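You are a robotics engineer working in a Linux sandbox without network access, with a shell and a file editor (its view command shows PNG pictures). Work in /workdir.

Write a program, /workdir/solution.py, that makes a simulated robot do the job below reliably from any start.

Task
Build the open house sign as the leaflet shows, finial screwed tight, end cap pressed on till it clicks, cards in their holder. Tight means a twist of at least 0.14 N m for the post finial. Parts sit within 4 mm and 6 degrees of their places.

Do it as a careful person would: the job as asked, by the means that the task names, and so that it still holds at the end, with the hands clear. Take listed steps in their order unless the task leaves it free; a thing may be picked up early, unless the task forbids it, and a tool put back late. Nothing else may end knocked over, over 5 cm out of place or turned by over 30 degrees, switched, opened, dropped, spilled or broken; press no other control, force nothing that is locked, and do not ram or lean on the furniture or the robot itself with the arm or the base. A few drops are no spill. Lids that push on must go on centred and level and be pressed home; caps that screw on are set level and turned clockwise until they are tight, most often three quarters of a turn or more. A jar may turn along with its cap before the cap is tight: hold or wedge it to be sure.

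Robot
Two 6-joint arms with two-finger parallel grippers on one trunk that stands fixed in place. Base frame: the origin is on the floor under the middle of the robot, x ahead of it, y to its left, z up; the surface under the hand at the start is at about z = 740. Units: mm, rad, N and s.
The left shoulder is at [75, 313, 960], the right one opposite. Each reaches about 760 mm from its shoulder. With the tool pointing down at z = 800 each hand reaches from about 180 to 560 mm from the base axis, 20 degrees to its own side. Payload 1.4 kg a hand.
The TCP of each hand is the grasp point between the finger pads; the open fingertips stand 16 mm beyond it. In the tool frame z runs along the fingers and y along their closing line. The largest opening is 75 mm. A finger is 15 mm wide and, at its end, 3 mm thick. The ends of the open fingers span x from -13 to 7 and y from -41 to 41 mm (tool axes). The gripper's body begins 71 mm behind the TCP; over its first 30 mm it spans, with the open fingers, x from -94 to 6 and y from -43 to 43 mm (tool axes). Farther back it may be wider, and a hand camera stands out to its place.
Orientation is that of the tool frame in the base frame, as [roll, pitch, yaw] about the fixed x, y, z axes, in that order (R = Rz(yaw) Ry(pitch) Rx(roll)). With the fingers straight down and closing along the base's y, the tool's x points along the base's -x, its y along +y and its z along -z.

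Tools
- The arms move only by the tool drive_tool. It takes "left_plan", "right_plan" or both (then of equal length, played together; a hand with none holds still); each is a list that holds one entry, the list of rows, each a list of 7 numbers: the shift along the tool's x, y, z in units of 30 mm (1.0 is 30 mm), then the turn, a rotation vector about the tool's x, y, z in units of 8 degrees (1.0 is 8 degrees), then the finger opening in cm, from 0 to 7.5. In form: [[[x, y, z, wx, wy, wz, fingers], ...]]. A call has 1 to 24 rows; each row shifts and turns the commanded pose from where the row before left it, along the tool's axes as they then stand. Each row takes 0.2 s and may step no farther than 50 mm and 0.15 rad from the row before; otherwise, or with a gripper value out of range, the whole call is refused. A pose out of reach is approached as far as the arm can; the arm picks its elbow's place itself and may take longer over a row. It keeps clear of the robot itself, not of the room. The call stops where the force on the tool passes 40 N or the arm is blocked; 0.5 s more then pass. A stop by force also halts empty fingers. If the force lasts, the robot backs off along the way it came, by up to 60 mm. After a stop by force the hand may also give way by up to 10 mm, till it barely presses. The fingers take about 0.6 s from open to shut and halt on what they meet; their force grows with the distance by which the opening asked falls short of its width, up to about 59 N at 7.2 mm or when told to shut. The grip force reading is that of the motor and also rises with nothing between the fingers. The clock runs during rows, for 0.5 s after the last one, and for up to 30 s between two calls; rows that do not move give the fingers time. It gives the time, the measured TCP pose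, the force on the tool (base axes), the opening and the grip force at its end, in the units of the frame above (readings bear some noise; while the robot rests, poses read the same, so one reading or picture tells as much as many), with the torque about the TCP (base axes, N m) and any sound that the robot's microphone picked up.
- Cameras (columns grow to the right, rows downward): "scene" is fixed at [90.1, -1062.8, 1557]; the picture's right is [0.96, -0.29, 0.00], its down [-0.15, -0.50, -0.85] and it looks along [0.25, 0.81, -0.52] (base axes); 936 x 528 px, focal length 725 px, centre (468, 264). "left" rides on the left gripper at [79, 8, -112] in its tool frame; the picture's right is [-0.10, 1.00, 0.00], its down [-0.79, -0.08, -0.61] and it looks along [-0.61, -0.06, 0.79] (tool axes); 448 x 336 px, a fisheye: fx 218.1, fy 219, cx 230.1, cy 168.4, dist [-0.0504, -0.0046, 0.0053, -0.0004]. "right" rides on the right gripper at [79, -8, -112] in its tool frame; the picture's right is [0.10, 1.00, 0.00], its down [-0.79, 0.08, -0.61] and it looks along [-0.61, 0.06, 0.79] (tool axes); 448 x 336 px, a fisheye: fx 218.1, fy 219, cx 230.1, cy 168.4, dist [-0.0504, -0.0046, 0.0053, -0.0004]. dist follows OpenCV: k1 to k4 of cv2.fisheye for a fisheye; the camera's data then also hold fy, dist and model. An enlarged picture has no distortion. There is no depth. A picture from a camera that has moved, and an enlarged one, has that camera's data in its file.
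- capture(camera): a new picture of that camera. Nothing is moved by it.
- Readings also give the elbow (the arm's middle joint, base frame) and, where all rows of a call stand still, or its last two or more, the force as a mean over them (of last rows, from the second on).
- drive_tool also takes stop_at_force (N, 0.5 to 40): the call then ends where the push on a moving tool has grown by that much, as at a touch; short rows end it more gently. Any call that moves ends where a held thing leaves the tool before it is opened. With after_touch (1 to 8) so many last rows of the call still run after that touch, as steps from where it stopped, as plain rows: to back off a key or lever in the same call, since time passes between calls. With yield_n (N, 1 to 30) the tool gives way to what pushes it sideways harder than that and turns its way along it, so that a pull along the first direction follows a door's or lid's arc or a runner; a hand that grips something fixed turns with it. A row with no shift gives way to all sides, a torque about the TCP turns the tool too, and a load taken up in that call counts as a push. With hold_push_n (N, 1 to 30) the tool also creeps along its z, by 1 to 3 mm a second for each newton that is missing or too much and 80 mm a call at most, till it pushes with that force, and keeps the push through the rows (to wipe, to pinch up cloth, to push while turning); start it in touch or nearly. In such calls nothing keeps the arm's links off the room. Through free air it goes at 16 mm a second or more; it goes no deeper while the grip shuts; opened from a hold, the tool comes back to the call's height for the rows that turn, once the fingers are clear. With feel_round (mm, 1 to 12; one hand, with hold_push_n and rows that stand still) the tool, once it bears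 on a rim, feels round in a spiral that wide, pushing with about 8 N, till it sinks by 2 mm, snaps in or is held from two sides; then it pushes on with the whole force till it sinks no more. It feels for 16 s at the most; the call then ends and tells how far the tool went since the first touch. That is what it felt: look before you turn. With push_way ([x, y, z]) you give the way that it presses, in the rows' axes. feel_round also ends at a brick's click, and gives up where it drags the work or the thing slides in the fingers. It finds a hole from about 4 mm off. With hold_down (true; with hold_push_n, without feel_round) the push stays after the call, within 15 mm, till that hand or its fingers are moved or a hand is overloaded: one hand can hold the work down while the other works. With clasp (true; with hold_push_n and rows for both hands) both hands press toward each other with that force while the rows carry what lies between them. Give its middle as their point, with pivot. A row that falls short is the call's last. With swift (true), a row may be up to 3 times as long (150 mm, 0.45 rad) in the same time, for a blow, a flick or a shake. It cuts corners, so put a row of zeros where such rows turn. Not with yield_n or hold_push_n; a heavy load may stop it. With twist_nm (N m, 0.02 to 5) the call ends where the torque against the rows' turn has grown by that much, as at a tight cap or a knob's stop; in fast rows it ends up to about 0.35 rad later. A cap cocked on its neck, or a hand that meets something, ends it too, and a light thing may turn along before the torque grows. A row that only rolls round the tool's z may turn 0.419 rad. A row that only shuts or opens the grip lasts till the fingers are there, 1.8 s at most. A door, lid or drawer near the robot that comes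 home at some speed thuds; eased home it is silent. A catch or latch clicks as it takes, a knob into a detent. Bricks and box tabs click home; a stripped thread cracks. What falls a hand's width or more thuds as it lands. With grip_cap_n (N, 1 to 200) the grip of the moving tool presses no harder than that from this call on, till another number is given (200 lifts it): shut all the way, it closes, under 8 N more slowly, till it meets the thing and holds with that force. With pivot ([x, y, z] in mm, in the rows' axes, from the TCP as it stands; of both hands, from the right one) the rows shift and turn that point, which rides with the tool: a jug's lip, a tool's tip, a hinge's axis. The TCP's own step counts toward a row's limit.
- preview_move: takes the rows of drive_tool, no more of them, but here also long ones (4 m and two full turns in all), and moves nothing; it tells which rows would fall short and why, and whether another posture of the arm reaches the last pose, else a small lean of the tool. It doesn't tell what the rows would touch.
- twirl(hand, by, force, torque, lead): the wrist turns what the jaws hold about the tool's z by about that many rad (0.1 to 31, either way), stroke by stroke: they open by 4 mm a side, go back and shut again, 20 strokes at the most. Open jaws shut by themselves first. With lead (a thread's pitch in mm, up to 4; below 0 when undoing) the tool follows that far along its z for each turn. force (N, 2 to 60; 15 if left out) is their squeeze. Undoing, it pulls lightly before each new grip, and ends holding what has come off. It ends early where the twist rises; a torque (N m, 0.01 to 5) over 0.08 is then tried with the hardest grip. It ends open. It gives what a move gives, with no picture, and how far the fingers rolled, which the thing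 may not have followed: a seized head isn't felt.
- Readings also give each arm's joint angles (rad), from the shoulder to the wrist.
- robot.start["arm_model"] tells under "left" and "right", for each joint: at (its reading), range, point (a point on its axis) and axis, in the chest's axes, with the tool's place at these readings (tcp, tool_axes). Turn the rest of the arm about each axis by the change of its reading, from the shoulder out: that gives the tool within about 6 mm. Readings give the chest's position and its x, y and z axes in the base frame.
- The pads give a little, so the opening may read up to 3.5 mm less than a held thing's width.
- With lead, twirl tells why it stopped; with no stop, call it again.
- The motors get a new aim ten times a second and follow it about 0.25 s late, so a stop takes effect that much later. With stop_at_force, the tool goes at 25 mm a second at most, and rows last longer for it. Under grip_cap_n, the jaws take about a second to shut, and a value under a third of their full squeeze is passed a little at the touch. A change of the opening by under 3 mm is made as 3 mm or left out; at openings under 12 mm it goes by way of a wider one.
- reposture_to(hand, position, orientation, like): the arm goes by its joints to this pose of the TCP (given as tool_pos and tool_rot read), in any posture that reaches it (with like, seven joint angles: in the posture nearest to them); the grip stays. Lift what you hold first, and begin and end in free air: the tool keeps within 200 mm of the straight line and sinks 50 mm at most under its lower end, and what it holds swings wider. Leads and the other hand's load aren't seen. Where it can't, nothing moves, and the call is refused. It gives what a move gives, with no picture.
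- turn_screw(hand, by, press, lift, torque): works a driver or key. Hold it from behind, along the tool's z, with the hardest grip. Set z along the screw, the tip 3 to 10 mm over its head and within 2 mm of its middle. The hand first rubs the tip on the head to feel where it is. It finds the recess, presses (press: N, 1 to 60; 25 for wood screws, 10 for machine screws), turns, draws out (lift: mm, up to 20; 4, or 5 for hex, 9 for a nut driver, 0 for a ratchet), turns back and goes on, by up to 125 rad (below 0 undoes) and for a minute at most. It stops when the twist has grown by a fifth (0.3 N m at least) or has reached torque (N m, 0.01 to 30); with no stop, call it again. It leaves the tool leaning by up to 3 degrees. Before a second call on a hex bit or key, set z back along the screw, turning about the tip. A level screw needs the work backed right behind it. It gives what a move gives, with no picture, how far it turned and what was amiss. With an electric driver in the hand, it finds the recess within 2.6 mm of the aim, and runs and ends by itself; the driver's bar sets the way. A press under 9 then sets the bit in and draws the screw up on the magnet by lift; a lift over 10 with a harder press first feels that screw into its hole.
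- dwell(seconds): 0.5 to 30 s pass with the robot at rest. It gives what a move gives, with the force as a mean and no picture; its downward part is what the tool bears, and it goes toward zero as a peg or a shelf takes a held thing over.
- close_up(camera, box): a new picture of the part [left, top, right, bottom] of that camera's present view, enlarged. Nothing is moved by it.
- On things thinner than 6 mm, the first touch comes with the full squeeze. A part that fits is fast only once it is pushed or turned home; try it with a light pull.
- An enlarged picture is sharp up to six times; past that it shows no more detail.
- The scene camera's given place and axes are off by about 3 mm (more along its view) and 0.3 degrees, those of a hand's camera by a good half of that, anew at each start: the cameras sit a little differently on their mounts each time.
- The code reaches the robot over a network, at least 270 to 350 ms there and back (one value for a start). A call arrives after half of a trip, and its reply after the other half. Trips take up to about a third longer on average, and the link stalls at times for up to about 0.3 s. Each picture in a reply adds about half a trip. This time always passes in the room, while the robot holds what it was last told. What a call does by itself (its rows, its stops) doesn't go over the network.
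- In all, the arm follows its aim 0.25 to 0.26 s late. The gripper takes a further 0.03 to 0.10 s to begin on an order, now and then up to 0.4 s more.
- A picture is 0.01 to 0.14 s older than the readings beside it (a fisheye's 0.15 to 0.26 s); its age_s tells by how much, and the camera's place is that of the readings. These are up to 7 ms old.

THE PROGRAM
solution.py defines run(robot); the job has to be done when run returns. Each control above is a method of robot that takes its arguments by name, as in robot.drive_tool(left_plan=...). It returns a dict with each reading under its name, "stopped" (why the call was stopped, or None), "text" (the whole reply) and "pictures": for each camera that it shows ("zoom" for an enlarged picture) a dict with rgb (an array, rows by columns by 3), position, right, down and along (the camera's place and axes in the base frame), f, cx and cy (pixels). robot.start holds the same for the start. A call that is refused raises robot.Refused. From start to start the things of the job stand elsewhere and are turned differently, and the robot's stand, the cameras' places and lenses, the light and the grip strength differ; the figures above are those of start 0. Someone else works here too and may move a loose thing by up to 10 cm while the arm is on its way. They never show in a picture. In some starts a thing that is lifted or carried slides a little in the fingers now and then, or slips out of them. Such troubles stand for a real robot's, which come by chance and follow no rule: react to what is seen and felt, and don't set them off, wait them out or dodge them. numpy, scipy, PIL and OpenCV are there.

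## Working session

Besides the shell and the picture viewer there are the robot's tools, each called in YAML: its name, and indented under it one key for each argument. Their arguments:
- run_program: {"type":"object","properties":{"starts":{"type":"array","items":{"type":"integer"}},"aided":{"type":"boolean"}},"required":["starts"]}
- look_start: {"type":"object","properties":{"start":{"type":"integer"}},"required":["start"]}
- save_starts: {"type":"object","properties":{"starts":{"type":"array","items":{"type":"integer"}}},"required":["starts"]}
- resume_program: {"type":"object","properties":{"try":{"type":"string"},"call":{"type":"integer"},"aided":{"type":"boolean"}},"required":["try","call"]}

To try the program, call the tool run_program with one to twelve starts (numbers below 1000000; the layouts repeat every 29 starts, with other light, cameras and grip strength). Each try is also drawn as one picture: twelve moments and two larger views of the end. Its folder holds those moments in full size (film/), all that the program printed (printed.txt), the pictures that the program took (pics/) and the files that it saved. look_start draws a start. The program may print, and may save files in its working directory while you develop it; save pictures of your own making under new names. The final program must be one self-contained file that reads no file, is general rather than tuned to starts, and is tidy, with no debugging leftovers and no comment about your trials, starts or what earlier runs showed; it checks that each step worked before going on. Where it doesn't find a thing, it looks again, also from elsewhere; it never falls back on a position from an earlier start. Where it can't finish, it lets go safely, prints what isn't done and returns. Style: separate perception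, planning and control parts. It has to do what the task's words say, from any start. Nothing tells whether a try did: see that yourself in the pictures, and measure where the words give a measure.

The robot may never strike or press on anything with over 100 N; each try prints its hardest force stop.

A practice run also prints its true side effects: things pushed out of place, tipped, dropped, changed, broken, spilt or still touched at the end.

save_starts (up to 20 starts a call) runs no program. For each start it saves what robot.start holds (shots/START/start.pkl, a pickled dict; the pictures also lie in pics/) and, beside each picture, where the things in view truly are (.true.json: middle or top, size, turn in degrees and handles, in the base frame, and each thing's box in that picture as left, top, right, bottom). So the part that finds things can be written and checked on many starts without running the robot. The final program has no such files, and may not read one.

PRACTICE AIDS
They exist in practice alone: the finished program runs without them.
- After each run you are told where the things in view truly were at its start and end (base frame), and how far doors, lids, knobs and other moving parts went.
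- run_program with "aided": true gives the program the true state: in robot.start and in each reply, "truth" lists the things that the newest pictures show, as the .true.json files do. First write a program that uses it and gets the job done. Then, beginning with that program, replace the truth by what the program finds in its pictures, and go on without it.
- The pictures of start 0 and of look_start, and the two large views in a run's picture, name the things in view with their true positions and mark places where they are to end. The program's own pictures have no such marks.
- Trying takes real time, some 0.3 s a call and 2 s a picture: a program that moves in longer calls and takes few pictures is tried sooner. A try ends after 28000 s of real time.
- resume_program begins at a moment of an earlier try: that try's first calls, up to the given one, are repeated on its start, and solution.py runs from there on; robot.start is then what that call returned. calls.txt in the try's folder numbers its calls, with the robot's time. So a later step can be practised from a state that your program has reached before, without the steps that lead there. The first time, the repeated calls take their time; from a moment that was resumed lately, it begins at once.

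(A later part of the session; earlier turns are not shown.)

```bash
cd /workdir && cat src/20_kin.py src/30_view.py
```

```text
# ======================================================================================
# Models: the robot
# ======================================================================================

SIDES = ("left", "right")
OTHER = dict(zip(SIDES, SIDES[::-1]))
WIDEST = 75.0
FINGERTIP = 16.0


def boxes(*ends):
    shape = Shape()
    for low, high in ends:
        shape.solid(corners(low, high), ANY)
    return shape


def make_finger(side):
    """A finger of the shut gripper, in the tool's frame."""
    def cut(z, x_low, x_high, y_low, y_high):
        return [(x, side * y, z) for x in (x_low, x_high) for y in (y_low, y_high)]

    cuts = [cut(FINGERTIP, -5, 6, 0, 3), cut(-8, -28, 6.5, 0, 6.5), cut(-44, -70, 7, 0, 20), cut(-55, -96, 7, 0, 25),
            cut(-74, -96, 8, 0, 26)]
    finger = Shape()
    for near, far in zip(cuts, cuts[1:]):
        finger.solid(np.array(near + far, float), BLACK)
    return finger


FINGERS = {side: make_finger(side) for side in (-1, 1)}
PALM = boxes(((-94, -48, -92), (11, 48, -68)), ((-74, -30, -200), (-14, 30, -90)))
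CAMERA_BOOM = boxes(((-14, -12, -135), (80, 12, -118)), ((76, -21, -138), (104, 21, -106)))
LIMBS = {
    1: boxes(((-42, -45, -60), (42, 45, 305))),
    2: boxes(((-40, -45, -40), (60, 45, 90)), ((40, -35, 28), (278, 35, 92))),
    3: boxes(((-32, -42, -32), (45, 42, 70)), ((36, -42, -25), (112, 42, 100))),
}
STAND = (boxes(((-140, -490, 835), (130, 490, 900)), ((-110, -55, 0), (60, 55, 1500)), ((-110, -90, 1500), (220, 90, 1900))),
         pose())


def axis_turns(axis, angles):
    i, j = (axis + 1) % 3, (axis + 2) % 3
    out = np.zeros(np.shape(angles) + (3, 3))
    out[..., axis, axis] = 1
    out[..., i, i] = out[..., j, j] = np.cos(angles)
    out[..., j, i] = np.sin(angles)
    out[..., i, j] = -out[..., j, i]
    return out


def hand_bodies(tool, gap, boom=True):
    fingers = [(finger, tool @ pose(side * gap / 2 * Y)) for side, finger in FINGERS.items()]
    return fingers + [(PALM, tool)] + [(CAMERA_BOOM, tool)] * boom


class Kinematics:
    """One arm. Its six angles are zero with the upper arm upright and the tool pointing ahead.

    flaws says how the arm differs from its drawing: the offsets of the six joints, the twist of
    its foot, and how far joints 2 to 5 sag for each N m. With no flaws it is the arm as read.
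    """

    AXES = (2, 1, 1, 1, 2, 0)
    LINKS = np.array([[0, 0, 0], [20, 0, 0], [0, 0, 264], [245, 0, 60], [74, 0, 0], [0, 0, 0]], float)
    TOOL = pose((166.3, 0, -44), rot(Y * np.pi / 2))
    WEIGHTS = ((1, 14.4, (0, 0, 132)), (2, 9.6, (122, 0, 54)), (3, 4.6, (58, 0, 54)), (4, 3.9, (0, 0, 0)),
               (5, 5.4, (75, 0, 0)))
    READ_ZERO = np.array([0, 0, np.pi / 2, 0, np.pi / 2, 0])
    READ_INDEX = [0, 1, 3, 4, 5, 6]
    LEAST_FOLD = 0.2

    def __init__(self, side, start):
        model = start["arm_model"][side]
        mirror = -1 if side == "left" else 1
        self.origin = np.array(start["chest position"]) + np.array(model["point"][0]) * (1, 1, 0)
        self.signs = np.array([mirror, 1, 1, 1, -mirror, mirror])
        ends = self.angles(np.transpose(model["range"]))
        self.low, self.high = ends.min(0), ends.max(0)
        self.straight = -np.arctan2(self.LINKS[3, 0], self.LINKS[3, 2])
        self.low[2] = self.straight + self.LEAST_FOLD
        self.flaws = np.zeros(16)

    def angles(self, readings):
        return (np.array(readings)[..., self.READ_INDEX] - self.READ_ZERO) * self.signs

    def foot(self):
        return pose(self.origin) @ screw(self.flaws[6:12])

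    def chain(self, angles):
        frame, out = self.foot(), []
        for j, axis in enumerate(self.AXES):
            frame = frame @ pose(self.LINKS[j], axis_turns(axis, angles[..., j]))
            out.append(frame)
        return out + [frame @ self.TOOL]

    def loads(self, q):
        """The torques (N m) that the arm's weight puts on its joints."""
        frames, torques = self.chain(q), np.zeros(q.shape)
        for link, weight, at in self.WEIGHTS:
            centre = (frames[link] @ pose(at))[..., :3, 3]
            for j in range(1, min(link, 4) + 1):
                lever, axis = centre - frames[j][..., :3, 3], frames[j][..., :3, self.AXES[j]]
                torques[..., j] += weight / 1000 * (lever[..., 0] * axis[..., 1] - lever[..., 1] * axis[..., 0])
        return torques

    def play(self, q):
        """How far the joints truly are from their readings."""
        return self.flaws[:6] + self.loads(q) * np.r_[0, self.flaws[12:], 0] if self.flaws.any() else 0.0

    def frames(self, q):
        """The frames of the six links and of the tool."""
        q = np.asarray(q, float)
        return self.chain(q + self.play(q))

    def tool(self, q):
        return self.frames(q)[-1]

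    def bodies(self, q, gap, boom=True):
        frames = self.frames(q)
        return [(shape, frames[link]) for link, shape in LIMBS.items()] + hand_bodies(frames[-1], gap, boom)

    def jacobian(self, q, point=None):
        """The tool's twist (shift of a point or the TCP, then turn) for a unit turn of each joint."""
        frames = self.frames(q)
        point = frames[-1][:3, 3] if point is None else point
        axes = np.array([f[:3, a] for f, a in zip(frames, self.AXES)])
        return np.vstack([np.cross(axes, [point - f[:3, 3] for f in frames[:6]]).T, axes.T])

    def solve(self, tool):
        """Joint angles for tool poses, and the room left to the nearest limit (below 0: out of reach)."""
        wrist = inv(self.foot()) @ tool @ inv(self.TOOL)
        at = wrist[..., :3, 3]
        yaw = np.arctan2(at[..., 1], at[..., 0])
        axes = axis_turns(2, -yaw) @ wrist[..., :3, :3]
        pitch = np.arctan2(-axes[..., 2, 0], axes[..., 0, 0])
        bend = np.arcsin(np.clip(axes[..., 1, 0], -1, 1))
        roll = np.arctan2(-axes[..., 1, 2], axes[..., 1, 1])
        out = np.hypot(at[..., 0], at[..., 1]) - self.LINKS[1, 0] - self.LINKS[4, 0] * np.cos(pitch)
        up = at[..., 2] + self.LINKS[4, 0] * np.sin(pitch)
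        upper, fore = self.LINKS[2, 2], norm(self.LINKS[3])
        cosine = (out ** 2 + up ** 2 - upper ** 2 - fore ** 2) / (2 * upper * fore)
        fold = np.arccos(np.clip(cosine, -1, 1))
        shoulder = np.arctan2(out, up) - np.arctan2(fore * np.sin(fold), upper + fore * np.cos(fold))
        elbow = fold + self.straight
        angles = np.stack([yaw, shoulder, elbow, wrap(pitch - shoulder - elbow), bend, roll], -1)
        q = angles - self.play(angles - self.play(angles))
        room = np.minimum(q - self.low, self.high - q).min(-1)
        return q, np.minimum(room, np.where(cosine < 1, np.inf, 1 - self.LEAST_FOLD - cosine))


# ======================================================================================
# Perception: pictures and colours
# ======================================================================================

# For each paint: its log red/green and log blue/green beyond those of the table (mean and
# covariance), and the range of its brightness as a multiple of the table's.
PALETTE = np.array([np.concatenate(row) for _, row in sorted({
    GREEN: ((0.0, 0.0), (0.03, 0.035, 0.0), (0.35, 1.5)),
    WHITE: ((0.115, 0.10), (0.035, 0.045, 0.2), (0.58, 3.0)),
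    BROWN: ((0.35, -0.07), (0.08, 0.08, -0.5), (0.22, 0.85)),
    TAN: ((0.30, -0.26), (0.06, 0.1, -0.6), (0.36, 1.6)),
    BRASS: ((0.29, -0.58), (0.09, 0.17, -0.3), (0.35, 2.2)),
    TEAL: ((-0.25, 0.15), (0.17, 0.08, -0.6), (0.25, 1.0)),
    RED: ((0.95, -0.15), (0.24, 0.16, -0.3), (0.3, 1.3)),
    BLACK: ((0.11, 0.1), (0.055, 0.075, 0.2), (0.1, 0.55)),
    LABEL: ((0.25, -0.31), (0.05, 0.09, -0.3), (0.55, 1.8)),
    ANY: ((0.0, 0.0), (99, 99, 0.0), (1e-3, 1e3)),
}.items())], np.float32)


def tone(rgb):
    """Log red/green, log blue/green and log brightness."""
    logs = np.log(rgb + np.float32(4))
    return np.stack([logs[..., 0] - logs[..., 1], logs[..., 2] - logs[..., 1], np.log(rgb.mean(-1) + 4)], -1)


def camera_pose(data):
    axes = np.array([data["right"], data["down"], data["along"]]).T
    return pose(data["position"], Rotation.from_matrix(axes).as_matrix())


class Picture:
    """A picture with its lens; points are given in the camera's frame."""

    def __init__(self, data, table_tone=None):
        self.rgb = np.asarray(data["rgb"], np.float32)
        self.size = np.array(self.rgb.shape[1::-1])
        self.focal = np.array([data["f"], data.get("fy", data["f"])])
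        self.centre = np.array([data["cx"], data["cy"]]) - 0.5
        self.bulge = np.r_[data["dist"][::-1], 1] if data.get("model") == "fisheye" else None
        self.table_tone = self.find_table_tone(table_tone)

    def find_table_tone(self, expected):
        """The tone of the green table top, against which the other colours are judged."""
        tones = tone(cv2.resize(self.rgb, None, fx=0.2, fy=0.2, interpolation=cv2.INTER_AREA)).reshape(-1, 3)
        tones = tones[tones[:, 2] > min(np.log(45), np.median(tones[:, 2]) - 0.01)]
        if expected is None:
            greenness = -1.5 * tones[:, 0] - 0.5 * tones[:, 1] - np.abs(tones[:, 0] - tones[:, 1]) / 4
            expected = np.median(tones[greenness >= np.percentile(greenness, 92)], 0)
        green = norm(tones[:, :2] - expected[:2]) < 0.06
        if green.mean() < 0.04:
            return np.r_[expected[:2], np.log(105)]
        return np.r_[np.median(tones[green, :2], 0), np.percentile(tones[green, 2], 65)]

    def likeness(self, rgb, paints):
        """From 0 to 1: how well colours agree with paints."""
        mean_a, mean_b, wide_a, wide_b, tie, darkest, brightest = np.moveaxis(PALETTE[paints], -1, 0)
        tones = tone(rgb) - self.table_tone.astype(np.float32)
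        a, b = (tones[..., 0] - mean_a) / wide_a, (tones[..., 1] - mean_b) / wide_b
        shade = np.maximum(np.maximum(np.log(darkest) - tones[..., 2], tones[..., 2] - np.log(brightest)), 0)
        misfit = (a * a + b * b - 2 * tie * a * b) / (1 - tie * tie) + (shade / 0.12) ** 2
        return 1 / (1 + (misfit / 9) ** 2)

    def project(self, points):
        if self.bulge is None:
            flat = points[..., :2] / np.maximum(points[..., 2:], 1e-3)
        else:
            angle = np.arctan2(norm(points[..., :2]), points[..., 2])
            flat = unit(points[..., :2]) * (angle * np.polyval(self.bulge, np.minimum(angle, 1.6) ** 2))[..., None]
        return flat * self.focal + self.centre

    def rays(self, pixels):
        flat = (pixels - self.centre) / self.focal
        if self.bulge is None:
            return unit(np.concatenate([flat, np.ones_like(flat[..., :1])], -1))
        angles = np.linspace(0, 1.6, 200)
        angle = np.interp(norm(flat), angles * np.polyval(self.bulge, angles ** 2), angles)[..., None]
        return np.concatenate([unit(flat) * np.sin(angle), np.cos(angle)], -1)

    def shows(self, pixels, margin=4):
        inside = ((pixels > margin) & (pixels < self.size - 1 - margin)).all(-1)
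        return inside if self.bulge is None else inside & (norm((pixels - self.centre) / self.focal) < 0.98)

    def colours(self, pixels):
        """The colours at an array (rows by columns by 2) of pixels."""
        return cv2.remap(self.rgb, pixels.astype(np.float32), None, cv2.INTER_LINEAR, borderMode=cv2.BORDER_REPLICATE)


def cast(things, rays):
    """Distance and paint of the first hit along rays; things are (shape, pose in the camera's frame)."""
    far, paint = np.full(len(rays), np.inf), np.full(len(rays), ANY)
    for shape, frame in things:
        reach, colour = shape.cast(inv(frame)[:3, 3], rays @ frame[:3, :3])
        paint, far = np.where(reach < far, colour, paint), np.minimum(far, reach)
    return far, paint


# ======================================================================================
# Perception: fitting a shape's edges to pictures
# ======================================================================================

class Probes:
    """The visible edge points of a shape, each with the picture's best edges across it.

    gain: how far each point moves across its edge (pixels) for a twist of the shape.
    offsets, merits: where the candidate edges lie and how well they suit (0 to 1).
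    worth: how surely an edge is to be seen there.
    """

    CANDIDATES = 4

    def __init__(self, picture, shape, frame, others, covariance, most):
        sharp, points, tangents, blur, numbers = shape.outline(inv(frame)[:3, 3])
        seen = apply(frame, points)
        pixels = picture.project(seen)
        along = picture.project(apply(frame, points + shape.STEP * tangents)) - pixels
        length = norm(along) * (picture.shows(pixels) & (seen[:, 2] > 20))
        spacing = max(3.0, length.sum() / most)
        pick = np.flatnonzero(np.diff(np.floor(np.cumsum(length) / spacing), prepend=0) > 0)
        self.count = len(pick)
        if not self.count:
            return
        sharp = apply(frame, sharp[pick])
        across = unit(along[pick]) @ np.array([[0, 1], [-1, 0]])
        slopes = np.stack([dot(picture.project(seen[pick] + 0.1 * axis) - pixels[pick], across) / 0.1
                           for axis in np.eye(3)], -1)
        aside = unit(slopes) * np.maximum(0.9, 2 / np.maximum(norm(slopes), 0.1))[:, None]
        far, paint = cast([(shape, frame), *others], unit(np.vstack([sharp, sharp - aside, sharp + aside])))
        far, paint = far.reshape(3, -1), paint.reshape(3, -1)
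        free = (far[0] > norm(sharp) - 0.6) & (far[1:].min(0) > norm(sharp) - 25)
        pick, slopes, paints = pick[free], slopes[free], paint[1:, free]
        self.count = len(pick)
        if not self.count:
            return
        self.pixels, own, plain = pixels[pick], slopes @ frame[:3, :3], paints[0] != paints[1]
        self.gain = np.hstack([own, np.cross(points[pick], own)])
        self.worth = np.where(plain, 1.0, 0.45)
        self.noise = np.hypot(np.where(plain, 0.4, 0.55), norm(slopes) * np.hypot(blur[pick], 0.08))
        _, edge, counts = np.unique(numbers[pick], return_inverse=True, return_counts=True)
        self.weights = 1 / (self.noise ** 2 * (1 + counts[edge] / 4))  # one edge's points share much of their error
        doubt = np.sqrt(np.maximum(dot(self.gain @ covariance, self.gain), 0))
        self.search(picture, across[free], paints, int(np.clip(3 * np.percentile(doubt, 90) + 4, 6, 90)))

    def search(self, picture, across, paints, reach):
        steps = np.arange(-reach - 4, reach + 5)
        line = self.pixels[:, None] + steps[:, None] * across[:, None]
        along = across[:, None] @ np.array([[0, -1.3], [1.3, 0]])
        before, middle, after = (picture.colours(line + k * along) for k in (-1, 0, 1))
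        profile = (before + middle + after) / 3
        slope = norm(ndimage.gaussian_filter1d(profile, 0.9, axis=1, order=1))
        sideways = norm(ndimage.uniform_filter1d(after - before, 3, axis=1)) / 2.6
        contrast = slope / (profile.mean(-1) + 40)
        merit = contrast ** 2 / (contrast ** 2 + 0.02 ** 2) / (1 + (sideways / (0.45 * slope + 0.3)) ** 4)
        smooth = ndimage.uniform_filter1d(profile, 2, axis=1)
        left, top, right = slope[:, 3:-5], slope[:, 4:-4], slope[:, 5:-3]
        merit = merit[:, 4:-4] * ((top > left) & (top >= right)) * picture.shows(line[:, 4:-4], 2)
        merit *= top / (ndimage.maximum_filter1d(top, 7, axis=1) + 1e-6)
        for colours, paint in ((smooth[:, 2:-6], paints[0]), (smooth[:, 7:-1], paints[1])):
            merit *= 0.15 + 0.85 * picture.likeness(colours, paint[:, None])
        peaks = steps[4:-4] + np.clip(0.5 * (right - left) / np.maximum(2 * top - left - right, 1e-6), -0.5, 0.5)
        best = np.argsort(-merit * (1 - 0.3 * np.abs(steps[4:-4]) / reach), axis=1)[:, :self.CANDIDATES]
        self.offsets, self.merits = np.take_along_axis(peaks, best, 1), np.take_along_axis(merit, best, 1)


class Match:
    """The probes of several shapes and pictures, all moved by one vector of errors."""

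    def __init__(self, probes, twists):
        """twists: for each set of probes, the matrix that turns the errors into its shape's twist."""
        self.gain = np.vstack([each.gain @ twist for each, twist in zip(probes, twists)])
        self.offsets, self.merits, self.noise, self.weights, self.worth = (
            np.concatenate([getattr(each, field) for each in probes]).astype(np.float32)
            for field in ("offsets", "merits", "noise", "weights", "worth"))

    def pull(self, moves, slack=0.0):
        """For moves of the points (pixels): the support that each finds, and the way to that edge."""
        moves, sharpness = moves.astype(np.float32), -0.5 / (np.float32(slack) ** 2 + (2 * self.noise) ** 2)
        support, gaps = np.zeros_like(moves), np.zeros_like(moves)
        for offsets, merits in zip(self.offsets.T, self.merits.T):
            here = merits * np.exp(np.maximum(sharpness * (offsets - moves) ** 2, -30))
            support, gaps = np.maximum(here, support), np.where(here > support, offsets - moves, gaps)
        return support, gaps

    def best_errors(self, covariance, present, searching):
        """The best supported errors under a Gaussian belief; the probes were laid at the present ones.

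        A search climbs from many drawn guesses, else it climbs from the present errors alone.
        """
        values, vectors = np.linalg.eigh(covariance)
        root = vectors * np.sqrt(np.maximum(values, 0))
        values, vectors = np.linalg.eigh(root.T @ (self.gain.T @ self.gain) @ root / len(self.gain))
        root = root @ vectors[:, values >= min(0.02 ** 2, values[-1])]
        gain, start, size = self.gain @ root, -self.gain @ present, root.shape[1]
        worth = self.worth * min(1.0, 120 / self.worth.sum())

        def fittest(guesses, slack, count):
            scores = self.pull(start + guesses @ gain.T, slack)[0] @ worth - 0.5 * dot(guesses, guesses)
            return guesses[np.argsort(-scores)[:count]]

        guesses, slack, doubt = np.linalg.lstsq(gain, -start, rcond=None)[0][None], 1.0, np.sqrt(abs(values.sum()))
        if searching and doubt > 1:
            drawn = np.random.default_rng(0).normal(size=(int(min(60 * doubt, 1200)), size))
            drawn *= np.linspace(0.5, 1.5, len(drawn))[:, None] * (values[-size:] > 0.3)
            slack = min(doubt / 4, 10.0) + 0.5
            guesses = np.vstack([guesses, fittest(drawn, slack, 20)])
        for slack in [*np.geomspace(slack, 0.5, 9 if searching else 3), 0, 0]:
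            support, gaps = self.pull(start + guesses @ gain.T, slack)
            weighted = gain.T * (support * self.weights / (1 + (slack / 4 / self.noise) ** 2))[:, None]
            guesses = guesses + np.linalg.solve(weighted @ gain + np.eye(size),
                                                weighted @ gaps[..., None] - guesses[..., None])[..., 0]
        return root @ fittest(guesses, 0, 1)[0]
```

```bash
cd /workdir && cat src/35_belief.py src/38_eyes.py src/50_space.py src/52_path.py
```

```text
# ======================================================================================
# Perception: what is known of where things are
# ======================================================================================

class Belief:
    """A tree of frames with one covariance of all their errors, each a twist in the frame's own axes."""

    def __init__(self):
        self.local, self.parent, self.slots = {}, {}, {}
        self.covariance = np.zeros((0, 0))

    def enter(self, name, covariance):
        """Gives a name errors that are independent of all others."""
        if name not in self.slots:
            self.slots[name] = slice(len(self.covariance), len(self.covariance) + len(covariance))
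            self.covariance = np.pad(self.covariance, (0, len(covariance)))
        slot = self.slots[name]
        self.covariance[slot, :] = self.covariance[:, slot] = 0
        self.loosen(name, covariance)

    def loosen(self, name, covariance):
        self.covariance[self.slots[name], self.slots[name]] += covariance

    def put(self, name, frame, covariance, parent=None):
        self.local[name], self.parent[name] = frame, parent
        self.enter(name, covariance)

    def forget(self, name):
        self.local.pop(name, None)
        self.parent.pop(name, None)

    def locate(self, name):
        """A frame's pose in the room, and its twist for each error."""
        if name is None:
            return pose(), np.zeros((6, len(self.covariance)))
        above, twist = self.locate(self.parent[name])
        twist = adjoint(inv(self.local[name])) @ twist
        twist[:, self.slots[name]] += np.eye(6)
        return above @ self.local[name], twist

    def __getitem__(self, name):
        return self.locate(name)[0]

    def relative(self, name, to):
        (frame, twist), (origin, origin_twist) = self.locate(name), self.locate(to)
        return inv(origin) @ frame, twist - adjoint(inv(frame) @ origin) @ origin_twist

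    def hang(self, name, parent):
        """From now on the frame moves with another parent."""
        frame, twist = self.relative(name, parent)
        change = np.eye(len(self.covariance))
        change[self.slots[name]] = twist
        self.local[name], self.parent[name], self.covariance = frame, parent, change @ self.covariance @ change.T

    def reframe(self, name, turn):
        """Describes a symmetric part by another of its equal poses."""
        change = np.eye(len(self.covariance))
        change[self.slots[name], self.slots[name]] = adjoint(inv(turn))
        self.local[name], self.covariance = self.local[name] @ turn, change @ self.covariance @ change.T

    def poses(self):
        return {name: self[name] for name in self.local if name in PARTS}

    def corrected(self, errors=None):
        """A copy with errors put right."""
        out = copy.deepcopy(self)
        if errors is not None:
            out.correct(errors)
        return out

    def correct(self, errors):
        for name in self.local:
            self.local[name] = self.local[name] @ screw(errors[self.slots[name]])

    def adopt(self, other):
        self.__dict__.update(other.__dict__)


class RobotBelief(Belief):
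    """A belief that also holds the hands, whose poses follow from the joints, and the cameras."""

    FLAWS = np.r_[np.array([0, 0.4, 0, 0, 0, 0]) * DEG, 0, 0, -1.6, np.array([0, -1, 0, 0.04, 0.04, 0.45, 0.95]) * DEG]
    FLAW_DOUBTS = np.r_[np.array([0.8, 0.8, 0.6, 2.2, 2, 5]) * DEG, 7, 6, 2.5,
                        np.array([0.2, 0.5, 0.1, 0.03, 0.03, 0.25, 0.4]) * DEG]
    HAND_DOUBT = spread(0.6, 0.12)

    def __init__(self, start):
        super().__init__()
        self.arms = {side: Kinematics(side, start) for side in SIDES}
        self.q, self.gap, self.wrists = {}, {}, {}
        self.put("scene camera", camera_pose(start["pictures"]["scene"]), spread((3, 3, 6), 0.3))
        for side, arm in self.arms.items():
            self.q[side] = arm.angles(start[f"{side}_joint angles"])
            mount = inv(arm.tool(self.q[side])) @ camera_pose(start["pictures"][side])
            arm.flaws = self.FLAWS.copy()
            self.enter(f"{side} arm", np.diag(self.FLAW_DOUBTS ** 2))
            self.put(side, pose(), self.HAND_DOUBT, f"{side} arm")
            self.put(f"{side} camera", mount, spread(1.5, 0.2), side)
        self.read(start)

    def read(self, reply):
        """Takes in new readings. What the arm's model leaves unexplained changes as the arm moves."""
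        for side, arm in self.arms.items():
            q, slot = arm.angles(reply[f"{side}_joint angles"]), self.slots[side]
            moved = np.abs(q - self.q[side]).max()
            if moved > 0:
                kept = 0.85 * np.exp(-moved / 0.3)
                self.covariance[slot, :] *= kept
                self.covariance[:, slot] *= kept
                self.loosen(side, (1 - kept ** 2) * self.HAND_DOUBT)
                self.local[side] = screw(kept * unscrew(self.local[side]))
            self.q[side], self.gap[side] = q, reply[f"{side}_finger_gap"]
        self.follow_joints()

    def follow_joints(self):
        for side, arm in self.arms.items():
            tool = arm.tool(self.q[side])
            joints = np.kron(np.eye(2), tool[:3, :3].T) @ arm.jacobian(self.q[side])
            sags = (joints * arm.loads(self.q[side]))[:, 1:5]
            self.wrists[f"{side} arm"] = tool, np.hstack([joints, adjoint(inv(tool) @ arm.foot()), sags])

    def locate(self, name):
        if name not in self.wrists:
            return super().locate(name)
        twist = np.zeros((6, len(self.covariance)))
        tool, twist[:, self.slots[name]] = self.wrists[name]
        return tool, twist

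    def correct(self, errors):
        super().correct(errors)
        for side, arm in self.arms.items():
            arm.flaws = arm.flaws + errors[self.slots[f"{side} arm"]]
        self.follow_joints()

    def bodies(self, side, boom=True):
        return self.arms[side].bodies(self.q[side], self.gap[side], boom)

    def load(self, side):
        """The part in a hand and its pose there."""
        return next(((name, self.local[name]) for name in PARTS if self.parent.get(name) == side), None)


@dataclass
class View:
    """A picture, the name of its camera's frame, and the robot's bodies as placed in that frame."""

    picture: Picture
    camera: str
    robot: list

    def things(self, belief, poses, *left_out):
        back = inv(belief[self.camera])
        return self.robot + [(shape, back @ frame) for shape, frame in surroundings(poses, *left_out)]


@dataclass
class Sighting:
    """A belief fitted to pictures: how many edge points were to be seen, and the share that was found."""

    belief: Belief
    expected: float = 0.0
    found: float = 0.0


def surroundings(poses, *left_out):
    return [TABLE, STAND] + [(PARTS[name].shape, frame) for name, frame in poses.items() if name not in left_out]


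def fit(belief, views, names, most=160):
    """Fits the edges of parts to pictures, correcting all that their places there depend on."""
    errors = np.zeros(len(belief.covariance))
    for attempt in range(3):
        now, probes, twists = belief.corrected(errors), [], []
        poses = now.poses()
        for view, name in itertools.product(views, names):
            frame, twist = now.relative(name, view.camera)
            doubt = twist @ belief.covariance @ twist.T / (30 if attempt else 1)
            each = Probes(view.picture, PARTS[name].shape, frame, view.things(now, poses, name), doubt, most)
            if each.count:
                probes, twists = probes + [each], twists + [twist]
        if not probes:
            return Sighting(belief)
        match = Match(probes, twists)
        step = match.best_errors(belief.covariance, errors, searching=not attempt) - errors
        errors += step
        if np.abs(match.gain @ step).max() < 2:
            break
    support, after = match.pull(match.gain @ step)[0], belief.corrected(errors)
    information = (match.gain.T * support * match.weights) @ match.gain
    covariance = np.linalg.solve(np.eye(len(errors)) + belief.covariance @ information, belief.covariance)
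    after.covariance = (covariance + covariance.T) / 2
    return Sighting(after, match.worth.sum(), support @ match.worth / match.worth.sum())


# ======================================================================================
# Perception: taking pictures and following parts in them
# ======================================================================================

class Eyes:
    WELL_SEEN, SEEN = 0.55, 0.36  # shares of a part's edge points that are found

    def __init__(self, robot, belief):
        self.robot, self.belief = robot, belief
        self.lenses = {camera: Picture(robot.start["pictures"][camera]) for camera in (*SIDES, "scene")}
        self.tones = {camera: [lens.table_tone] for camera, lens in self.lenses.items()}

    def view_of(self, camera, picture):
        back = inv(self.belief[f"{camera} camera"])
        robot = [(shape, back @ frame) for side in SIDES for shape, frame in self.belief.bodies(side, side != camera)]
        return View(picture, f"{camera} camera", robot)

    def overview(self, camera):
        """A whole picture that shows much of the table, from which the camera's colour cast is learnt."""
        picture = Picture(self.robot.capture(camera=camera)["pictures"][camera])
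        self.tones[camera].append(picture.table_tone)
        return self.view_of(camera, picture)

    def whole(self, camera):
        data = self.robot.capture(camera=camera)["pictures"][camera]
        return self.view_of(camera, Picture(data, np.median(self.tones[camera], 0)))

    def close(self, camera, centre, radius):
        """A list with an enlarged view of a ball in the room; it is empty if the camera looks elsewhere."""
        lens, seen = self.lenses[camera], apply(inv(self.belief[f"{camera} camera"]), centre)
        if seen[2] < 20 or not lens.shows(lens.project(seen)):
            return []
        widest = (lens.size if lens.bulge is None else lens.size[[1, 1]]) / 2 - 0.01
        half = widest * np.clip(radius / norm(seen) * lens.focal[1] / widest[1], 1 / 6, 1)
        middle = np.clip(lens.project(seen), half + 0.005, lens.size - half - 0.005)
        data = self.robot.close_up(camera=camera, box=np.r_[middle - half, middle + half].tolist())["pictures"]["zoom"]
        return [self.view_of(camera, Picture(data, np.median(self.tones[camera], 0)))]

    def in_sight(self, camera, spots, *left_out):
        """The share of spots that nothing hides from a camera."""
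        view = self.view_of(camera, self.lenses[camera])
        seen = apply(inv(self.belief[view.camera]), spots)
        free = cast(view.things(self.belief, self.belief.poses(), *left_out), unit(seen))[0] > norm(seen)
        return np.mean(free & view.picture.shows(view.picture.project(seen)) & (seen[:, 2] > 0))

    def follow(self, views, names, doubts):
        """Fits parts to views, allowing the first of them ever more of a move. False if they aren't where they were."""
        best = Sighting(self.belief, found=-1)
        for doubt in doubts:
            trial = self.belief.corrected()
            trial.loosen(names[0], doubt)
            sighting = fit(trial, views, names)
            if sighting.found > best.found + 0.05:
                best = sighting
            if best.found > self.WELL_SEEN or best.expected < 15:
                break
        trace_fit(self.belief, best, views, names)
        if best.expected < 15 or best.found < self.SEEN:
            return False
        self.belief.adopt(best.belief)
        return True


def on_table(frame, mm, degrees, tilt=0.0):
    """The doubt of a pose that may slide and turn on the table."""
    return in_own_axes(frame, spread((mm, mm, tilt / 3), np.array([tilt, tilt, degrees])))


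# ======================================================================================
# Planning: free space
# ======================================================================================

AMPLE = 25.0  # clearances are not measured beyond this


def make_hand_skin():
    """Points on the hand, how each moves with the opening, and the room that each needs."""
    def from_tip(points):
        return norm(points - FINGERTIP * Z)

    skins = [(shape.skin(lambda p: 3 + 0.17 * from_tip(p)), side)
             for side, shape in [*FINGERS.items(), (0, PALM), (0, CAMERA_BOOM)]]
    points = np.vstack([skin for skin, _ in skins])
    return points, np.vstack([np.tile(side * Y / 2, (len(skin), 1)) for skin, side in skins]), 0.04 * from_tip(points)


HAND_SKIN, HAND_SLIDE, HAND_MARGIN = make_hand_skin()
LIMB_SKINS = {link: shape.skin(lambda p: 55) for link, shape in LIMBS.items()}
LIMB_SKINS[1] = LIMB_SKINS[1][LIMB_SKINS[1][:, 2] > 150]


@functools.cache
def part_skin(name):
    return PARTS[name].shape.skin(lambda p: 12)


class Space:
    """Things to keep clear of, as (shape, pose). Clearances are given for whole stacks of poses."""

    def __init__(self, things):
        self.things = [(shape, inv(frame).astype(np.float32)) for shape, frame in things]

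    def clearance(self, frames, skin, margins=0.0):
        least, margins = np.full(len(frames), AMPLE), np.broadcast_to(margins, len(skin))
        middle = (skin.min(0) + skin.max(0)) / 2
        radius = (norm(skin - middle) + margins).max()
        frames, skin = frames.astype(np.float32), skin.astype(np.float32)
        for shape, back in self.things:
            local = back @ frames
            outside = np.abs(apply(local, [middle])[:, 0] - shape.middle) - (shape.high - shape.middle)
            near = np.flatnonzero((norm(np.maximum(outside, 0)) < radius + least) & (least > -AMPLE))
            if len(near):
                points = local[near, :3, :3] @ skin.T + local[near, :3, 3:]
                outside = np.maximum(points - shape.high[:, None], shape.low[:, None] - points).max(1)
                which, point = np.nonzero(outside - margins < least[near, None])
                if len(which):
                    np.minimum.at(least, near[which], shape.distance(points[which, :, point]) - margins[point])
        return least

    def of_hand(self, tools, gap):
        return self.clearance(tools, HAND_SKIN + gap * HAND_SLIDE, HAND_MARGIN)

    def of_limbs(self, frames):
        return np.min([self.clearance(frames[link], skin, 8.0) for link, skin in LIMB_SKINS.items()], 0)

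    def of_arm(self, arm, q, gap, load=None):
        """The clearance of a whole arm, also from itself; a load is (part, pose in the tool's frame)."""
        frames = arm.frames(q)
        found, outermost = [self.of_limbs(frames), self.of_hand(frames[-1], gap)], HAND_SKIN[HAND_SKIN[:, 0] > 60]
        if load:
            carried = apply(load[1], part_skin(load[0]))
            found, outermost = found + [self.clearance(frames[-1], carried)], np.vstack([outermost, carried])
        found += [Space([(LIMBS[k], pose())]).clearance(inv(frames[k]) @ frames[-1], outermost) for k in (1, 2)]
        return np.min(found, 0)


# ======================================================================================
# Planning: paths and viewpoints
# ======================================================================================

PARKED = {"left": np.array([0.35, -0.35, -0.1, 1.35, 0, 0]), "right": np.array([-0.35, -0.35, -0.1, 1.35, 0, 0])}
JOINT_LEVERS = np.array([450, 450, 380, 250, 190, 110])  # about how far the hand goes for a radian of each joint
CLUTTER = Space([(TABLE[0], pose(70 * Z))])              # loose things may have been moved anywhere below this


def joint_line(start, end, step):
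    return np.linspace(start, end, int(norm((end - start) * JOINT_LEVERS) / step) + 2)


def find_path(arm, space, gap, load, start, goal):
    """Joint waypoints that keep well clear of everything, except close to both ends; None if there are none."""
    def clearances(q):
        return np.stack([each.of_arm(arm, q, gap, load) for each in (space, CLUTTER)], 1)

    ends = np.array([start, goal])
    end_clearances, end_places = clearances(ends) - (1.0, 6.0), arm.tool(ends)[:, :3, 3]

    def free(q):
        away = norm(arm.tool(q)[:, None, :3, 3] - end_places)
        needed = np.minimum((end_clearances + away[..., None] * (0.1, 0.2)).min(1), (14, 0))
        return (clearances(q) >= needed).all(1)

    if free(joint_line(start, goal, 8)).all():
        return [goal]
    random = np.random.default_rng(0)
    for count in (120, 400):
        shares = np.clip(random.uniform(-0.4, 1.4, (count, 1)), 0, 1)
        scales = random.choice((0.08, 0.2, 0.5), (count, 1))
        nodes = start + shares * (goal - start) + scales * random.normal((0, -0.9, -0.4, 0, 0, 0), 0.7, (count, 6))
        nodes = np.clip(nodes, arm.low + 0.05, arm.high - 0.05)
        nodes = np.vstack([ends, nodes[free(nodes)]])
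        lengths, sound = norm((nodes[:, None] - nodes) * JOINT_LEVERS) + 20, set()
        for _ in range(count):
            before = dijkstra(lengths, indices=1, return_predecessors=True)[1]
            if before[0] < 0:
                break
            chain = [0]
            while chain[-1] != 1:
                chain.append(before[chain[-1]])
            for a, b in zip(chain, chain[1:]):
                if (a, b) not in sound and not all(free(joint_line(nodes[a], nodes[b], step)).all() for step in (50, 8)):
                    lengths[[a, b], :] *= 1.1
                    lengths[:, [a, b]] *= 1.1
                    lengths[a, b] = lengths[b, a] = np.inf
                    break
                sound.add((a, b))
            else:
                return list(nodes[chain[1:]])
    return None


def gazes(mount, eyes, targets, rolls):
    """Tool poses that put a hand's camera at eyes and show targets in the half of its picture free of fingers."""
    ahead = unit(np.asarray(targets, float) - eyes)
    sideways = unit(np.cross(ahead, -X - Z))
    axes = np.stack([np.cross(sideways, ahead), sideways, ahead], -1) @ axis_turns(2, rolls) @ rot(Y * 14 * DEG)
    return pose(eyes, axes) @ pose(-mount[:3, 3])


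def viewpoints(belief, side, spots, hiding, keep_off, liking, reach=(170, 330)):
    """Joint angles, best first, from which a hand's camera sees spots.

    hiding may hide the spots, keep_off must not be touched, liking rates unit directions toward the camera.
    """
    arm, random, centre = belief.arms[side], np.random.default_rng(1), spots.mean(0)
    ways = unit(random.normal(size=(6000, 3)))
    distances = reach[0] + (reach[1] - reach[0]) * random.exponential(0.6, len(ways))
    eyes = centre + ways * distances[:, None]
    q, room = arm.solve(gazes(belief.local[f"{side} camera"], eyes, centre, random.uniform(-2.2, 2.2, len(ways))))
    q, ways, distances, eyes = (values[room > 0.08] for values in (q, ways, distances, eyes))
    seen = np.mean([cast([(shape, shifted(frame, -spot)) for shape, frame in hiding], unit(eyes - spot))[0] > distances
                    for spot in spots], 0)
    merit = 4 * seen + liking(ways) - distances / 220 - norm((q - belief.q[side]) * JOINT_LEVERS) / 2500
    q = q[np.argsort(-merit)[:300]]
    return q[(Space(keep_off).of_arm(arm, q, WIDEST) >= AMPLE - 3) & (CLUTTER.of_arm(arm, q, WIDEST) > 0)]
```

```bash
cd /workdir && cat src/55_grasp.py src/60_hands.py
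```

```text
# ======================================================================================
# Planning: grasps, and the way of a part from where it lies to its seat
# ======================================================================================

APPROACH = 40.0   # the hand comes up to a grasp, and leaves it, along its fingers from this far
LIFT = 25.0       # a part is lifted off, and set down from, this high
STANDOFF = 12.0   # a part is lined up this far before its first touch
OPEN_TO_TAKE, OPEN_TO_LEAVE = 14.0, 9.0


@dataclass
class Grasps:
    """Tool poses in a part's frame, each with the part's width between the fingers and a cost."""

    tools: np.ndarray
    widths: np.ndarray
    costs: np.ndarray

    def __getitem__(self, which):
        which = np.atleast_1d(which)
        return Grasps(self.tools[which], self.widths[which], self.costs[which])

    def __len__(self):
        return len(self.tools)

    def repeated(self, turns):
        return Grasps((turns[:, None] @ self.tools).reshape(-1, 4, 4), np.tile(self.widths, len(turns)),
                      np.tile(self.costs, len(turns)))

    def choice(self, more_costs, count):
        """Indices of up to so many cheap and unlike grasps."""
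        costs, chosen = self.costs + more_costs, []
        while len(chosen) < count and np.isfinite(costs).any():
            chosen.append(costs.argmin())
            unlike = (self.tools - self.tools[chosen[-1]]) / (0.4, 0.4, 0.4, 25)
            costs = costs + 2 * np.exp(-(unlike ** 2).sum((1, 2)))
            costs[chosen[-1]] = np.inf
        return np.array(chosen, int)


@dataclass
class Move:
    """What is to be done next with a part: 'take', 'place', 'hand over' or 'set down'."""

    kind: str
    cost: float
    part: np.ndarray = None  # the part's pose
    side: str = None         # the hand that takes it
    grasp: Grasps = None
    gap: float = None


@functools.cache
def grasps_of(name):
    part, rows = PARTS[name], []
    space = Space([(part.shape, pose())])
    for middle, line, width, cost in part.pinches:
        across = np.cross(line, Y if line[0] else X)
        for side, depth in itertools.product((1, -1), (0, 5, 9)):
            along = rot(np.arange(0, 360, 10)[:, None] * DEG * line) @ across
            axes = np.stack(np.broadcast_arrays(np.cross(side * line, along), side * line, along), -1)
            tools = pose(middle - depth * along, axes)
            rows += [(tool, width, cost + (depth / 8) ** 2)
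                     for tool in tools[space.of_hand(tools, width + OPEN_TO_TAKE) > 0]]
    return Grasps(*map(np.array, zip(*rows)))


def reach_cost(room):
    return np.where(room > 0, 6 * np.exp(-np.abs(room) / 0.1), np.inf)


def sweep_costs(arm, space, widths, stations, slack=0.0):
    """The costs of passing stations, each (array of tool poses, opening beyond the width); inf if barred."""
    shape = stations[0][0].shape[:-2]
    widths = np.broadcast_to(widths, shape).ravel()
    alive, room, clear, last = np.arange(len(widths)), np.inf, AMPLE, None
    for tools, extra in stations:
        tools = tools.reshape(-1, 4, 4)[alive]
        q, room_here = arm.solve(tools)
        room = np.minimum(room, room_here) * (1 if last is None else np.abs(q - last).max(1) < 1.2)
        clear = np.where(room > 0, clear, -1.0)
        for width in np.unique(widths[alive]):
            which = (clear > 0) & (widths[alive] == width)
            clear[which] = np.minimum(clear[which], space.of_hand(tools[which], min(width + extra, WIDEST)) + slack)
        clear[clear > 0] = np.minimum(clear[clear > 0], space.of_limbs(arm.frames(q[clear > 0])) + slack)
        alive, room, last, clear = (values[clear > 0] for values in (alive, room, q, clear))
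    costs = np.full(len(widths), np.inf)
    costs[alive] = reach_cost(room) + 4 * np.exp(-clear / 2)
    return costs.reshape(shape)


class Routes:
    """The ways by which the hands can bring one part to its seat, among things at given poses."""

    CHANGE_COST = 6.0
    TRIED = 40

    def __init__(self, name, arms, poses):
        self.name, self.part, self.arms, self.poses = name, PARTS[name], arms, poses
        self.space = Space(surroundings(poses, name))
        self.onward = functools.cache(self.onward)
        self.depots = functools.cache(self.depots)

    def taking(self, side, grasps, parts, slack=0.0):
        """The costs (poses by grasps) of taking the part from, or setting it down at, given poses."""
        tools = parts[..., None, :, :] @ grasps.tools
        stations = [(tools, OPEN_TO_TAKE), (tools @ pose(-APPROACH * Z), OPEN_TO_TAKE), (shifted(tools, LIFT * Z), 0)]
        return sweep_costs(self.arms[side], self.space, grasps.widths, stations, slack)

    def takes(self, side, skewed):
        """For each grasp, the best move that takes the part from where it is.

        In a skewed grasp the fingers come a little askew, and the part turns into line as they shut.
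        """
        grasps, at = grasps_of(self.name), self.poses[self.name]
        middle = apply(at, self.part.shape.middle)
        outward = np.cross(unit((middle - self.arms[side].origin) * (1, 1, 0)), Z)
        in_rack = apply(at, self.part.shape.vertices)[:, 2].min() > TABLE_TOP + 2.5
        skews = [(0, 0)]
        if skewed and (in_rack or self.part.round):
            skews += [(0, 4)] if in_rack else [(0, 8), (0, 16)]
        elif skewed:
            skews = itertools.product((0, -15, 15, -30, 30, -42, 42), (0, 8))
        moves = [Move("take", np.inf)] * len(grasps)
        for yaw, lean in skews:
            parts = turned(turned(at, yaw * DEG * Z, middle), lean * DEG * outward, middle) @ self.part.turns
            tools = parts[:, None] @ grasps.tools
            tools[..., :3, 3] = ((at @ self.part.turns)[:, None] @ grasps.tools)[..., :3, 3]
            extra = OPEN_TO_TAKE + abs(yaw) + lean
            stations = [(tools, extra), (tools @ pose(-APPROACH * Z), extra), (shifted(tools, LIFT * Z), extra)]
            space = Space(surroundings(self.poses)) if yaw else self.space
            costs = sweep_costs(self.arms[side], space, grasps.widths, stations) + abs(yaw) / 6 + lean / 3
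            for k, turn in enumerate(costs.argmin(0)):
                if costs[turn, k] < moves[k].cost:
                    moves[k] = Move("take", costs[turn, k], tools[turn, k] @ inv(grasps.tools[k]), side, grasps[k],
                                    min(grasps.widths[k] + extra, WIDEST))
        return moves

    def places(self, side, grasps, slack=0.0):
        host = self.poses[self.part.host]
        back = -host[:3, :3] @ self.part.way
        seats = host @ self.part.seat @ self.part.turns
        tools = shifted(seats, self.part.spare * back)[:, None] @ grasps.tools
        way_in = np.linspace(self.part.travel + STANDOFF - self.part.spare, 0, 2 + int(self.part.travel / 40))
        stations = [(shifted(tools, step * back), 0) for step in way_in]
        stations += [(tools @ pose(-step * Z), OPEN_TO_LEAVE) for step in (0, APPROACH / 3, APPROACH)]
        costs = sweep_costs(self.arms[side], self.space, grasps.widths, stations, slack)
        return [Move("place", costs[turn, k], seats[turn]) for k, turn in enumerate(costs.argmin(0))]

    def hand_overs(self, side, grasps, changes):
        other = OTHER[side]
        takers = self.onward(other, changes)
        takers = takers[takers.choice(0, self.TRIED)]
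        random = np.random.default_rng(0)
        parts = pose(random.uniform((330, -90, 900), (440, 90, 1080), (900, 3)),
                     Rotation.random(900, random).as_matrix()) @ pose(-self.part.shape.middle)
        parts = parts[self.space.clearance(parts, part_skin(self.name)) >= AMPLE]

        def meeting_costs(hand, held):
            tools = parts[:, None] @ held.tools
            stations = [(tools @ pose(-step * Z), 2 * OPEN_TO_TAKE) for step in (0, APPROACH)]
            return sweep_costs(self.arms[hand], self.space, held.widths, stations, -15)

        giving, taking, moves = meeting_costs(side, grasps), meeting_costs(other, takers) + takers.costs, []
        for k, tool in enumerate(grasps.tools):
            giver = Space(hand_bodies(tool, grasps.widths[k]) + hand_bodies(tool, grasps.widths[k] + OPEN_TO_TAKE)[:2])
            clear = np.full(len(takers), AMPLE)
            for width, extra in itertools.product(np.unique(takers.widths), (0, OPEN_TO_TAKE)):
                which = takers.widths == width
                clear[which] = np.minimum(clear[which], giver.of_hand(takers.tools[which], min(width + extra, WIDEST)))
            costs = giving[:, k, None] + taking + np.where(clear > 2, 6 * np.exp(-np.abs(clear) / 5), np.inf)
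            moves.append(self.first_free_meeting(side, grasps[k], takers, parts, costs))
        return moves

    def first_free_meeting(self, side, grasp, takers, parts, costs):
        """The cheapest of the meetings (poses by takers) at which the two arms keep clear of each other."""
        giver, taker = self.arms[side], self.arms[OTHER[side]]
        for at, k in zip(*np.unravel_index(np.argsort(costs, axis=None)[:6], costs.shape)):
            if np.isfinite(costs[at, k]):
                bodies = giver.bodies(giver.solve(parts[at] @ grasp.tools[0])[0], grasp.widths[0])
                q = taker.solve(parts[at] @ takers.tools[k:k + 1])[0]
                if min(Space(bodies).of_limbs(taker.frames(q))[0],
                       Space(bodies[:len(LIMBS)]).of_arm(taker, q, WIDEST)[0]) > 10:
                    return Move("hand over", costs[at, k] + self.CHANGE_COST, parts[at], OTHER[side], takers[k],
                                min(takers.widths[k] + OPEN_TO_TAKE, WIDEST))
        return Move("hand over", np.inf)

    def depots(self, changes):
        """Free poses on the table, each with the cost of getting the part from there to its seat."""
        nearest = max(260, self.poses["base"][0, 3] - 190)
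        spots = np.array([(x, y, 0) for x in np.arange(nearest, nearest + 200, 25) for y in range(-300, 301, 25)])
        neighbours, found = Space(surroundings(self.poses, self.name)[1:]), []
        for rest in self.part.rests[:self.part.steady]:
            lying = resting(self.name, rest)
            parts = pose(spots[:, None], rot(np.arange(0, 360, 20)[:, None] * DEG * Z)) @ lying
            clear = neighbours.clearance(parts.reshape(-1, 4, 4), part_skin(self.name), 20.0).reshape(parts.shape[:2])
            merit, chosen = np.median(clear, 1) - 0.06 * norm(spots - (340, 0, 0)), []
            for _ in range(6):
                chosen.append(merit.argmax())
                merit[norm(spots - spots[chosen[-1]]) < 70] = -np.inf
            parts, clear = parts[chosen][clear[chosen] > 0], clear[chosen][clear[chosen] > 0]
            costs = np.full(len(parts), np.inf)
            for side in SIDES:
                takers = self.onward(side, changes).repeated(self.part.turns[:1 if rest[2, 2] > 0.99 else None])
                takers = takers[Space([TABLE]).of_hand(lying @ takers.tools, 40) > 0.5]
                takers = takers[takers.choice(0, self.TRIED)]
                costs = np.minimum(costs, (self.taking(side, takers, parts) + takers.costs).min(1, initial=np.inf))
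            found.append((parts, costs + 2 - 2 * clear / AMPLE))
        parts, costs = map(np.concatenate, zip(*found))
        return parts[np.isfinite(costs)], costs[np.isfinite(costs)]

    def set_downs(self, side, grasps, changes, slack=0.0, later=None):
        """Moves to a depot, from which these routes (or later ones) lead on."""
        parts, onward = (later or self).depots(changes)
        if not len(parts):
            return [Move("set down", np.inf)] * len(grasps)
        costs = self.taking(side, grasps, parts, slack) + onward[:, None] + self.CHANGE_COST
        return [Move("set down", costs[at, k], parts[at]) for k, at in enumerate(costs.argmin(0))]

    def from_hand(self, side, grasps, changes, slack=0.0):
        """For each grasp, the best next move, with at most so many changes of grasp to come."""
        options = [self.places(side, grasps, slack)]
        if changes and len(grasps) and not self.part.round:
            options.append(self.hand_overs(side, grasps, changes - 1))
        if changes and len(grasps) and self.part.steady:
            options.append(self.set_downs(side, grasps, changes - 1, slack))
        return [cheapest(moves) for moves in zip(*options)]

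    def onward(self, side, changes):
        """The grasps from which a hand gets the part to its seat, with their whole costs."""
        grasps = grasps_of(self.name)
        if changes:
            grasps = grasps[grasps.choice(0, 2 * self.TRIED)]
        costs = grasps.costs + [move.cost for move in self.from_hand(side, grasps, changes)]
        return Grasps(grasps.tools, grasps.widths, costs)[np.isfinite(costs)]

    def best_take(self, sequel, skewed, count=None):
        """The best move that takes the part up; sequel gives the moves that would follow grasps."""
        grasps, moves = grasps_of(self.name), [Move("take", np.inf)]
        for side in SIDES:
            takes = self.takes(side, skewed)
            costs = np.array([move.cost for move in takes])
            chosen = grasps.choice(costs, count) if count else np.flatnonzero(np.isfinite(costs))
            if len(chosen):
                moves += [replace(takes[k], cost=costs[k] + grasps.costs[k] + then.cost)
                          for k, then in zip(chosen, sequel(side, grasps[chosen]))]
        return cheapest(moves)

    def first_move(self):
        best = Move("take", np.inf)
        for changes, skewed, enough in ((0, False, 7), (0, True, 10), (1, False, 15), (1, True, 22), (2, True, 0)):
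            take = self.best_take(functools.partial(self.from_hand, changes=changes), skewed, changes and self.TRIED)
            best = cheapest([best, take])
            if best.cost < enough:
                break
        return best

    def next_move(self, side, grasp):
        for changes in range(3):
            move = self.from_hand(side, grasp, changes, slack=2.0)[0]
            if move.cost < 8 + 14 * changes:
                break
        return move


def cheapest(moves):
    return min(moves, key=lambda move: move.cost)


# ======================================================================================
# Control: moving the arms
# ======================================================================================

class Trouble(Exception):
    """A step did not go as it should; the text says how."""


class Hands:
    """Drives the soft arms by joint angles, making up for their friction and droop from the readings."""

    FRICTION = np.array([0.8, 2.8, 1.6, 6.5, 5.5, 7.5]) / 1000  # how far each joint trails its aim
    STIFFNESS = np.array([400, 400, 400, 17, 17, 17])           # N m for each rad

    def __init__(self, robot, belief):
        self.robot, self.belief, self.reply = robot, belief, robot.start
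        self.drawn = {side: Kinematics(side, robot.start) for side in SIDES}
        self.aim, self.opening = dict(belief.q), {side: WIDEST for side in SIDES}
        self.heading = {side: np.zeros(6) for side in SIDES}
        self.droop = {side: np.zeros(6) for side in SIDES}
        self.heard = ""

    def call(self, control, **arguments):
        self.reply = control(**arguments)
        self.heard += self.reply["text"].split("chest axes")[-1]
        self.belief.read(self.reply)

    def renew_aim(self, side):
        """Commands the present pose outright, so that the aim from which rows count is known."""
        self.aim[side] = self.within_limits(side, self.belief.q[side])
        tool = self.drawn[side].tool(self.aim[side])
        self.call(self.robot.reposture_to, hand=side, position=tool[:3, 3].tolist(),
                  orientation=Rotation.from_matrix(tool[:3, :3]).as_euler("xyz").tolist(),
                  like=list(map(float, self.reply[f"{side}_joint angles"])))

    def within_limits(self, side, q):
        return np.clip(q, self.drawn[side].low + (0.01, 0.01, -0.05, 0.01, 0.01, 0.01), self.drawn[side].high - 0.01)

    def drive(self, aims, pace=1.0, **options):
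        """Leads each named hand through its joint aims, in rows of at most pace times the longest allowed."""
        tracks = {side: np.vstack([self.aim[side], self.within_limits(side, np.array(q))]) for side, q in aims.items()}
        knots = np.arange(len(next(iter(tracks.values()))), dtype=float)

        def rows_at(side, times):
            tools = self.drawn[side].tool(np.stack([np.interp(times, knots, q) for q in tracks[side].T], 1))
            steps = inv(tools[:-1]) @ tools[1:]
            return np.c_[steps[:, :3, 3] / 30, rotvec(steps[:, :3, :3]) / (8 * DEG),
                         np.full(len(steps), self.opening[side] / 10)]

        fine = np.linspace(0, knots[-1], 8 * len(knots) - 7)
        sizes = np.max([np.maximum(norm(rows[:, :3]) / 1.45, norm(rows[:, 3:6]) / 0.95)
                        for rows in (rows_at(side, fine) for side in tracks)], 0)
        counts = np.maximum(np.ceil(8 * sizes.reshape(-1, 8).max(1) / pace), 1)
        times = np.concatenate([[0], *(k + np.arange(1, count + 1) / count for k, count in enumerate(counts))])
        for first in range(0, len(times) - 1, 24):
            plans = {f"{side}_plan": [rows_at(side, times[first:first + 25]).tolist()] for side in tracks}
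            self.call(self.robot.drive_tool, **plans, **options)
            if self.reply["stopped"]:
                self.aim.update({side: self.belief.q[side] for side in tracks})
                raise Trouble(f"a move was stopped: {self.reply['stopped']}")
        self.aim.update({side: track[-1] for side, track in tracks.items()})

    def joints_for(self, side, tools):
        q, room = self.belief.arms[side].solve(tools @ inv(self.belief.local[side]))
        if np.min(room) < -0.12:
            raise Trouble(f"the {side} hand can't reach that far")
        return q

    def aims_along(self, side, waypoints, extra=0.0):
        """Aims that lead the joints by their friction and droop."""
        aims, before = [], self.belief.q[side]
        for q in waypoints:
            self.heading[side] = np.where(np.abs(q - before) * JOINT_LEVERS > 0.35, np.sign(q - before), self.heading[side])
            aims, before = aims + [q + self.droop[side] + self.FRICTION * self.heading[side] + extra], q
        return aims

    def go(self, side, waypoints, pace=1.0):
        """Goes through joint waypoints in free air, and learns the droop from where it arrives."""
        self.drive({side: self.aims_along(side, [*waypoints, waypoints[-1]])}, pace)
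        self.droop[side] = np.clip(self.droop[side] + 0.7 * (waypoints[-1] - self.belief.q[side]), -0.05, 0.05)

    def line(self, side, tool, step=12.0):
        """Joint waypoints of the straight way to a true tool pose."""
        start = self.belief[side]
        count = int(norm(difference(tool, start) * (1, 1, 1, 150, 150, 150)) / step) + 1
        return self.joints_for(side, np.array([between(start, tool, k / count) for k in range(1, count + 1)]))

    def reach(self, side, tool, within=None, point=(0, 0, 0), tries=5):
        """Goes straight through free air to a tool pose, till a point of the tool's frame is that near its place."""
        for _ in range(tries if within else 1):
            self.go(side, self.line(side, tool))
            trace("reach", apply(self.belief[side], point) - apply(tool, point), difference(self.belief[side], tool)[3:] / DEG)
            if within and norm(apply(self.belief[side], point) - apply(tool, point)) < within:
                break

    def bend_for(self, side, force, point, torque=(0, 0, 0)):
        """How far the aim must lie beyond the joints to press with a force at a point."""
        jacobian = self.belief.arms[side].jacobian(self.belief.q[side], point)
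        return jacobian.T @ np.r_[np.asarray(force) / 1000, torque] / self.STIFFNESS

    def grip(self, side, opening, force=200):
        self.opening[side] = float(np.clip(opening, 0, WIDEST))
        self.drive({side: [self.aim[side]] * 3}, grip_cap_n=force)
        return self.belief.gap[side]
```

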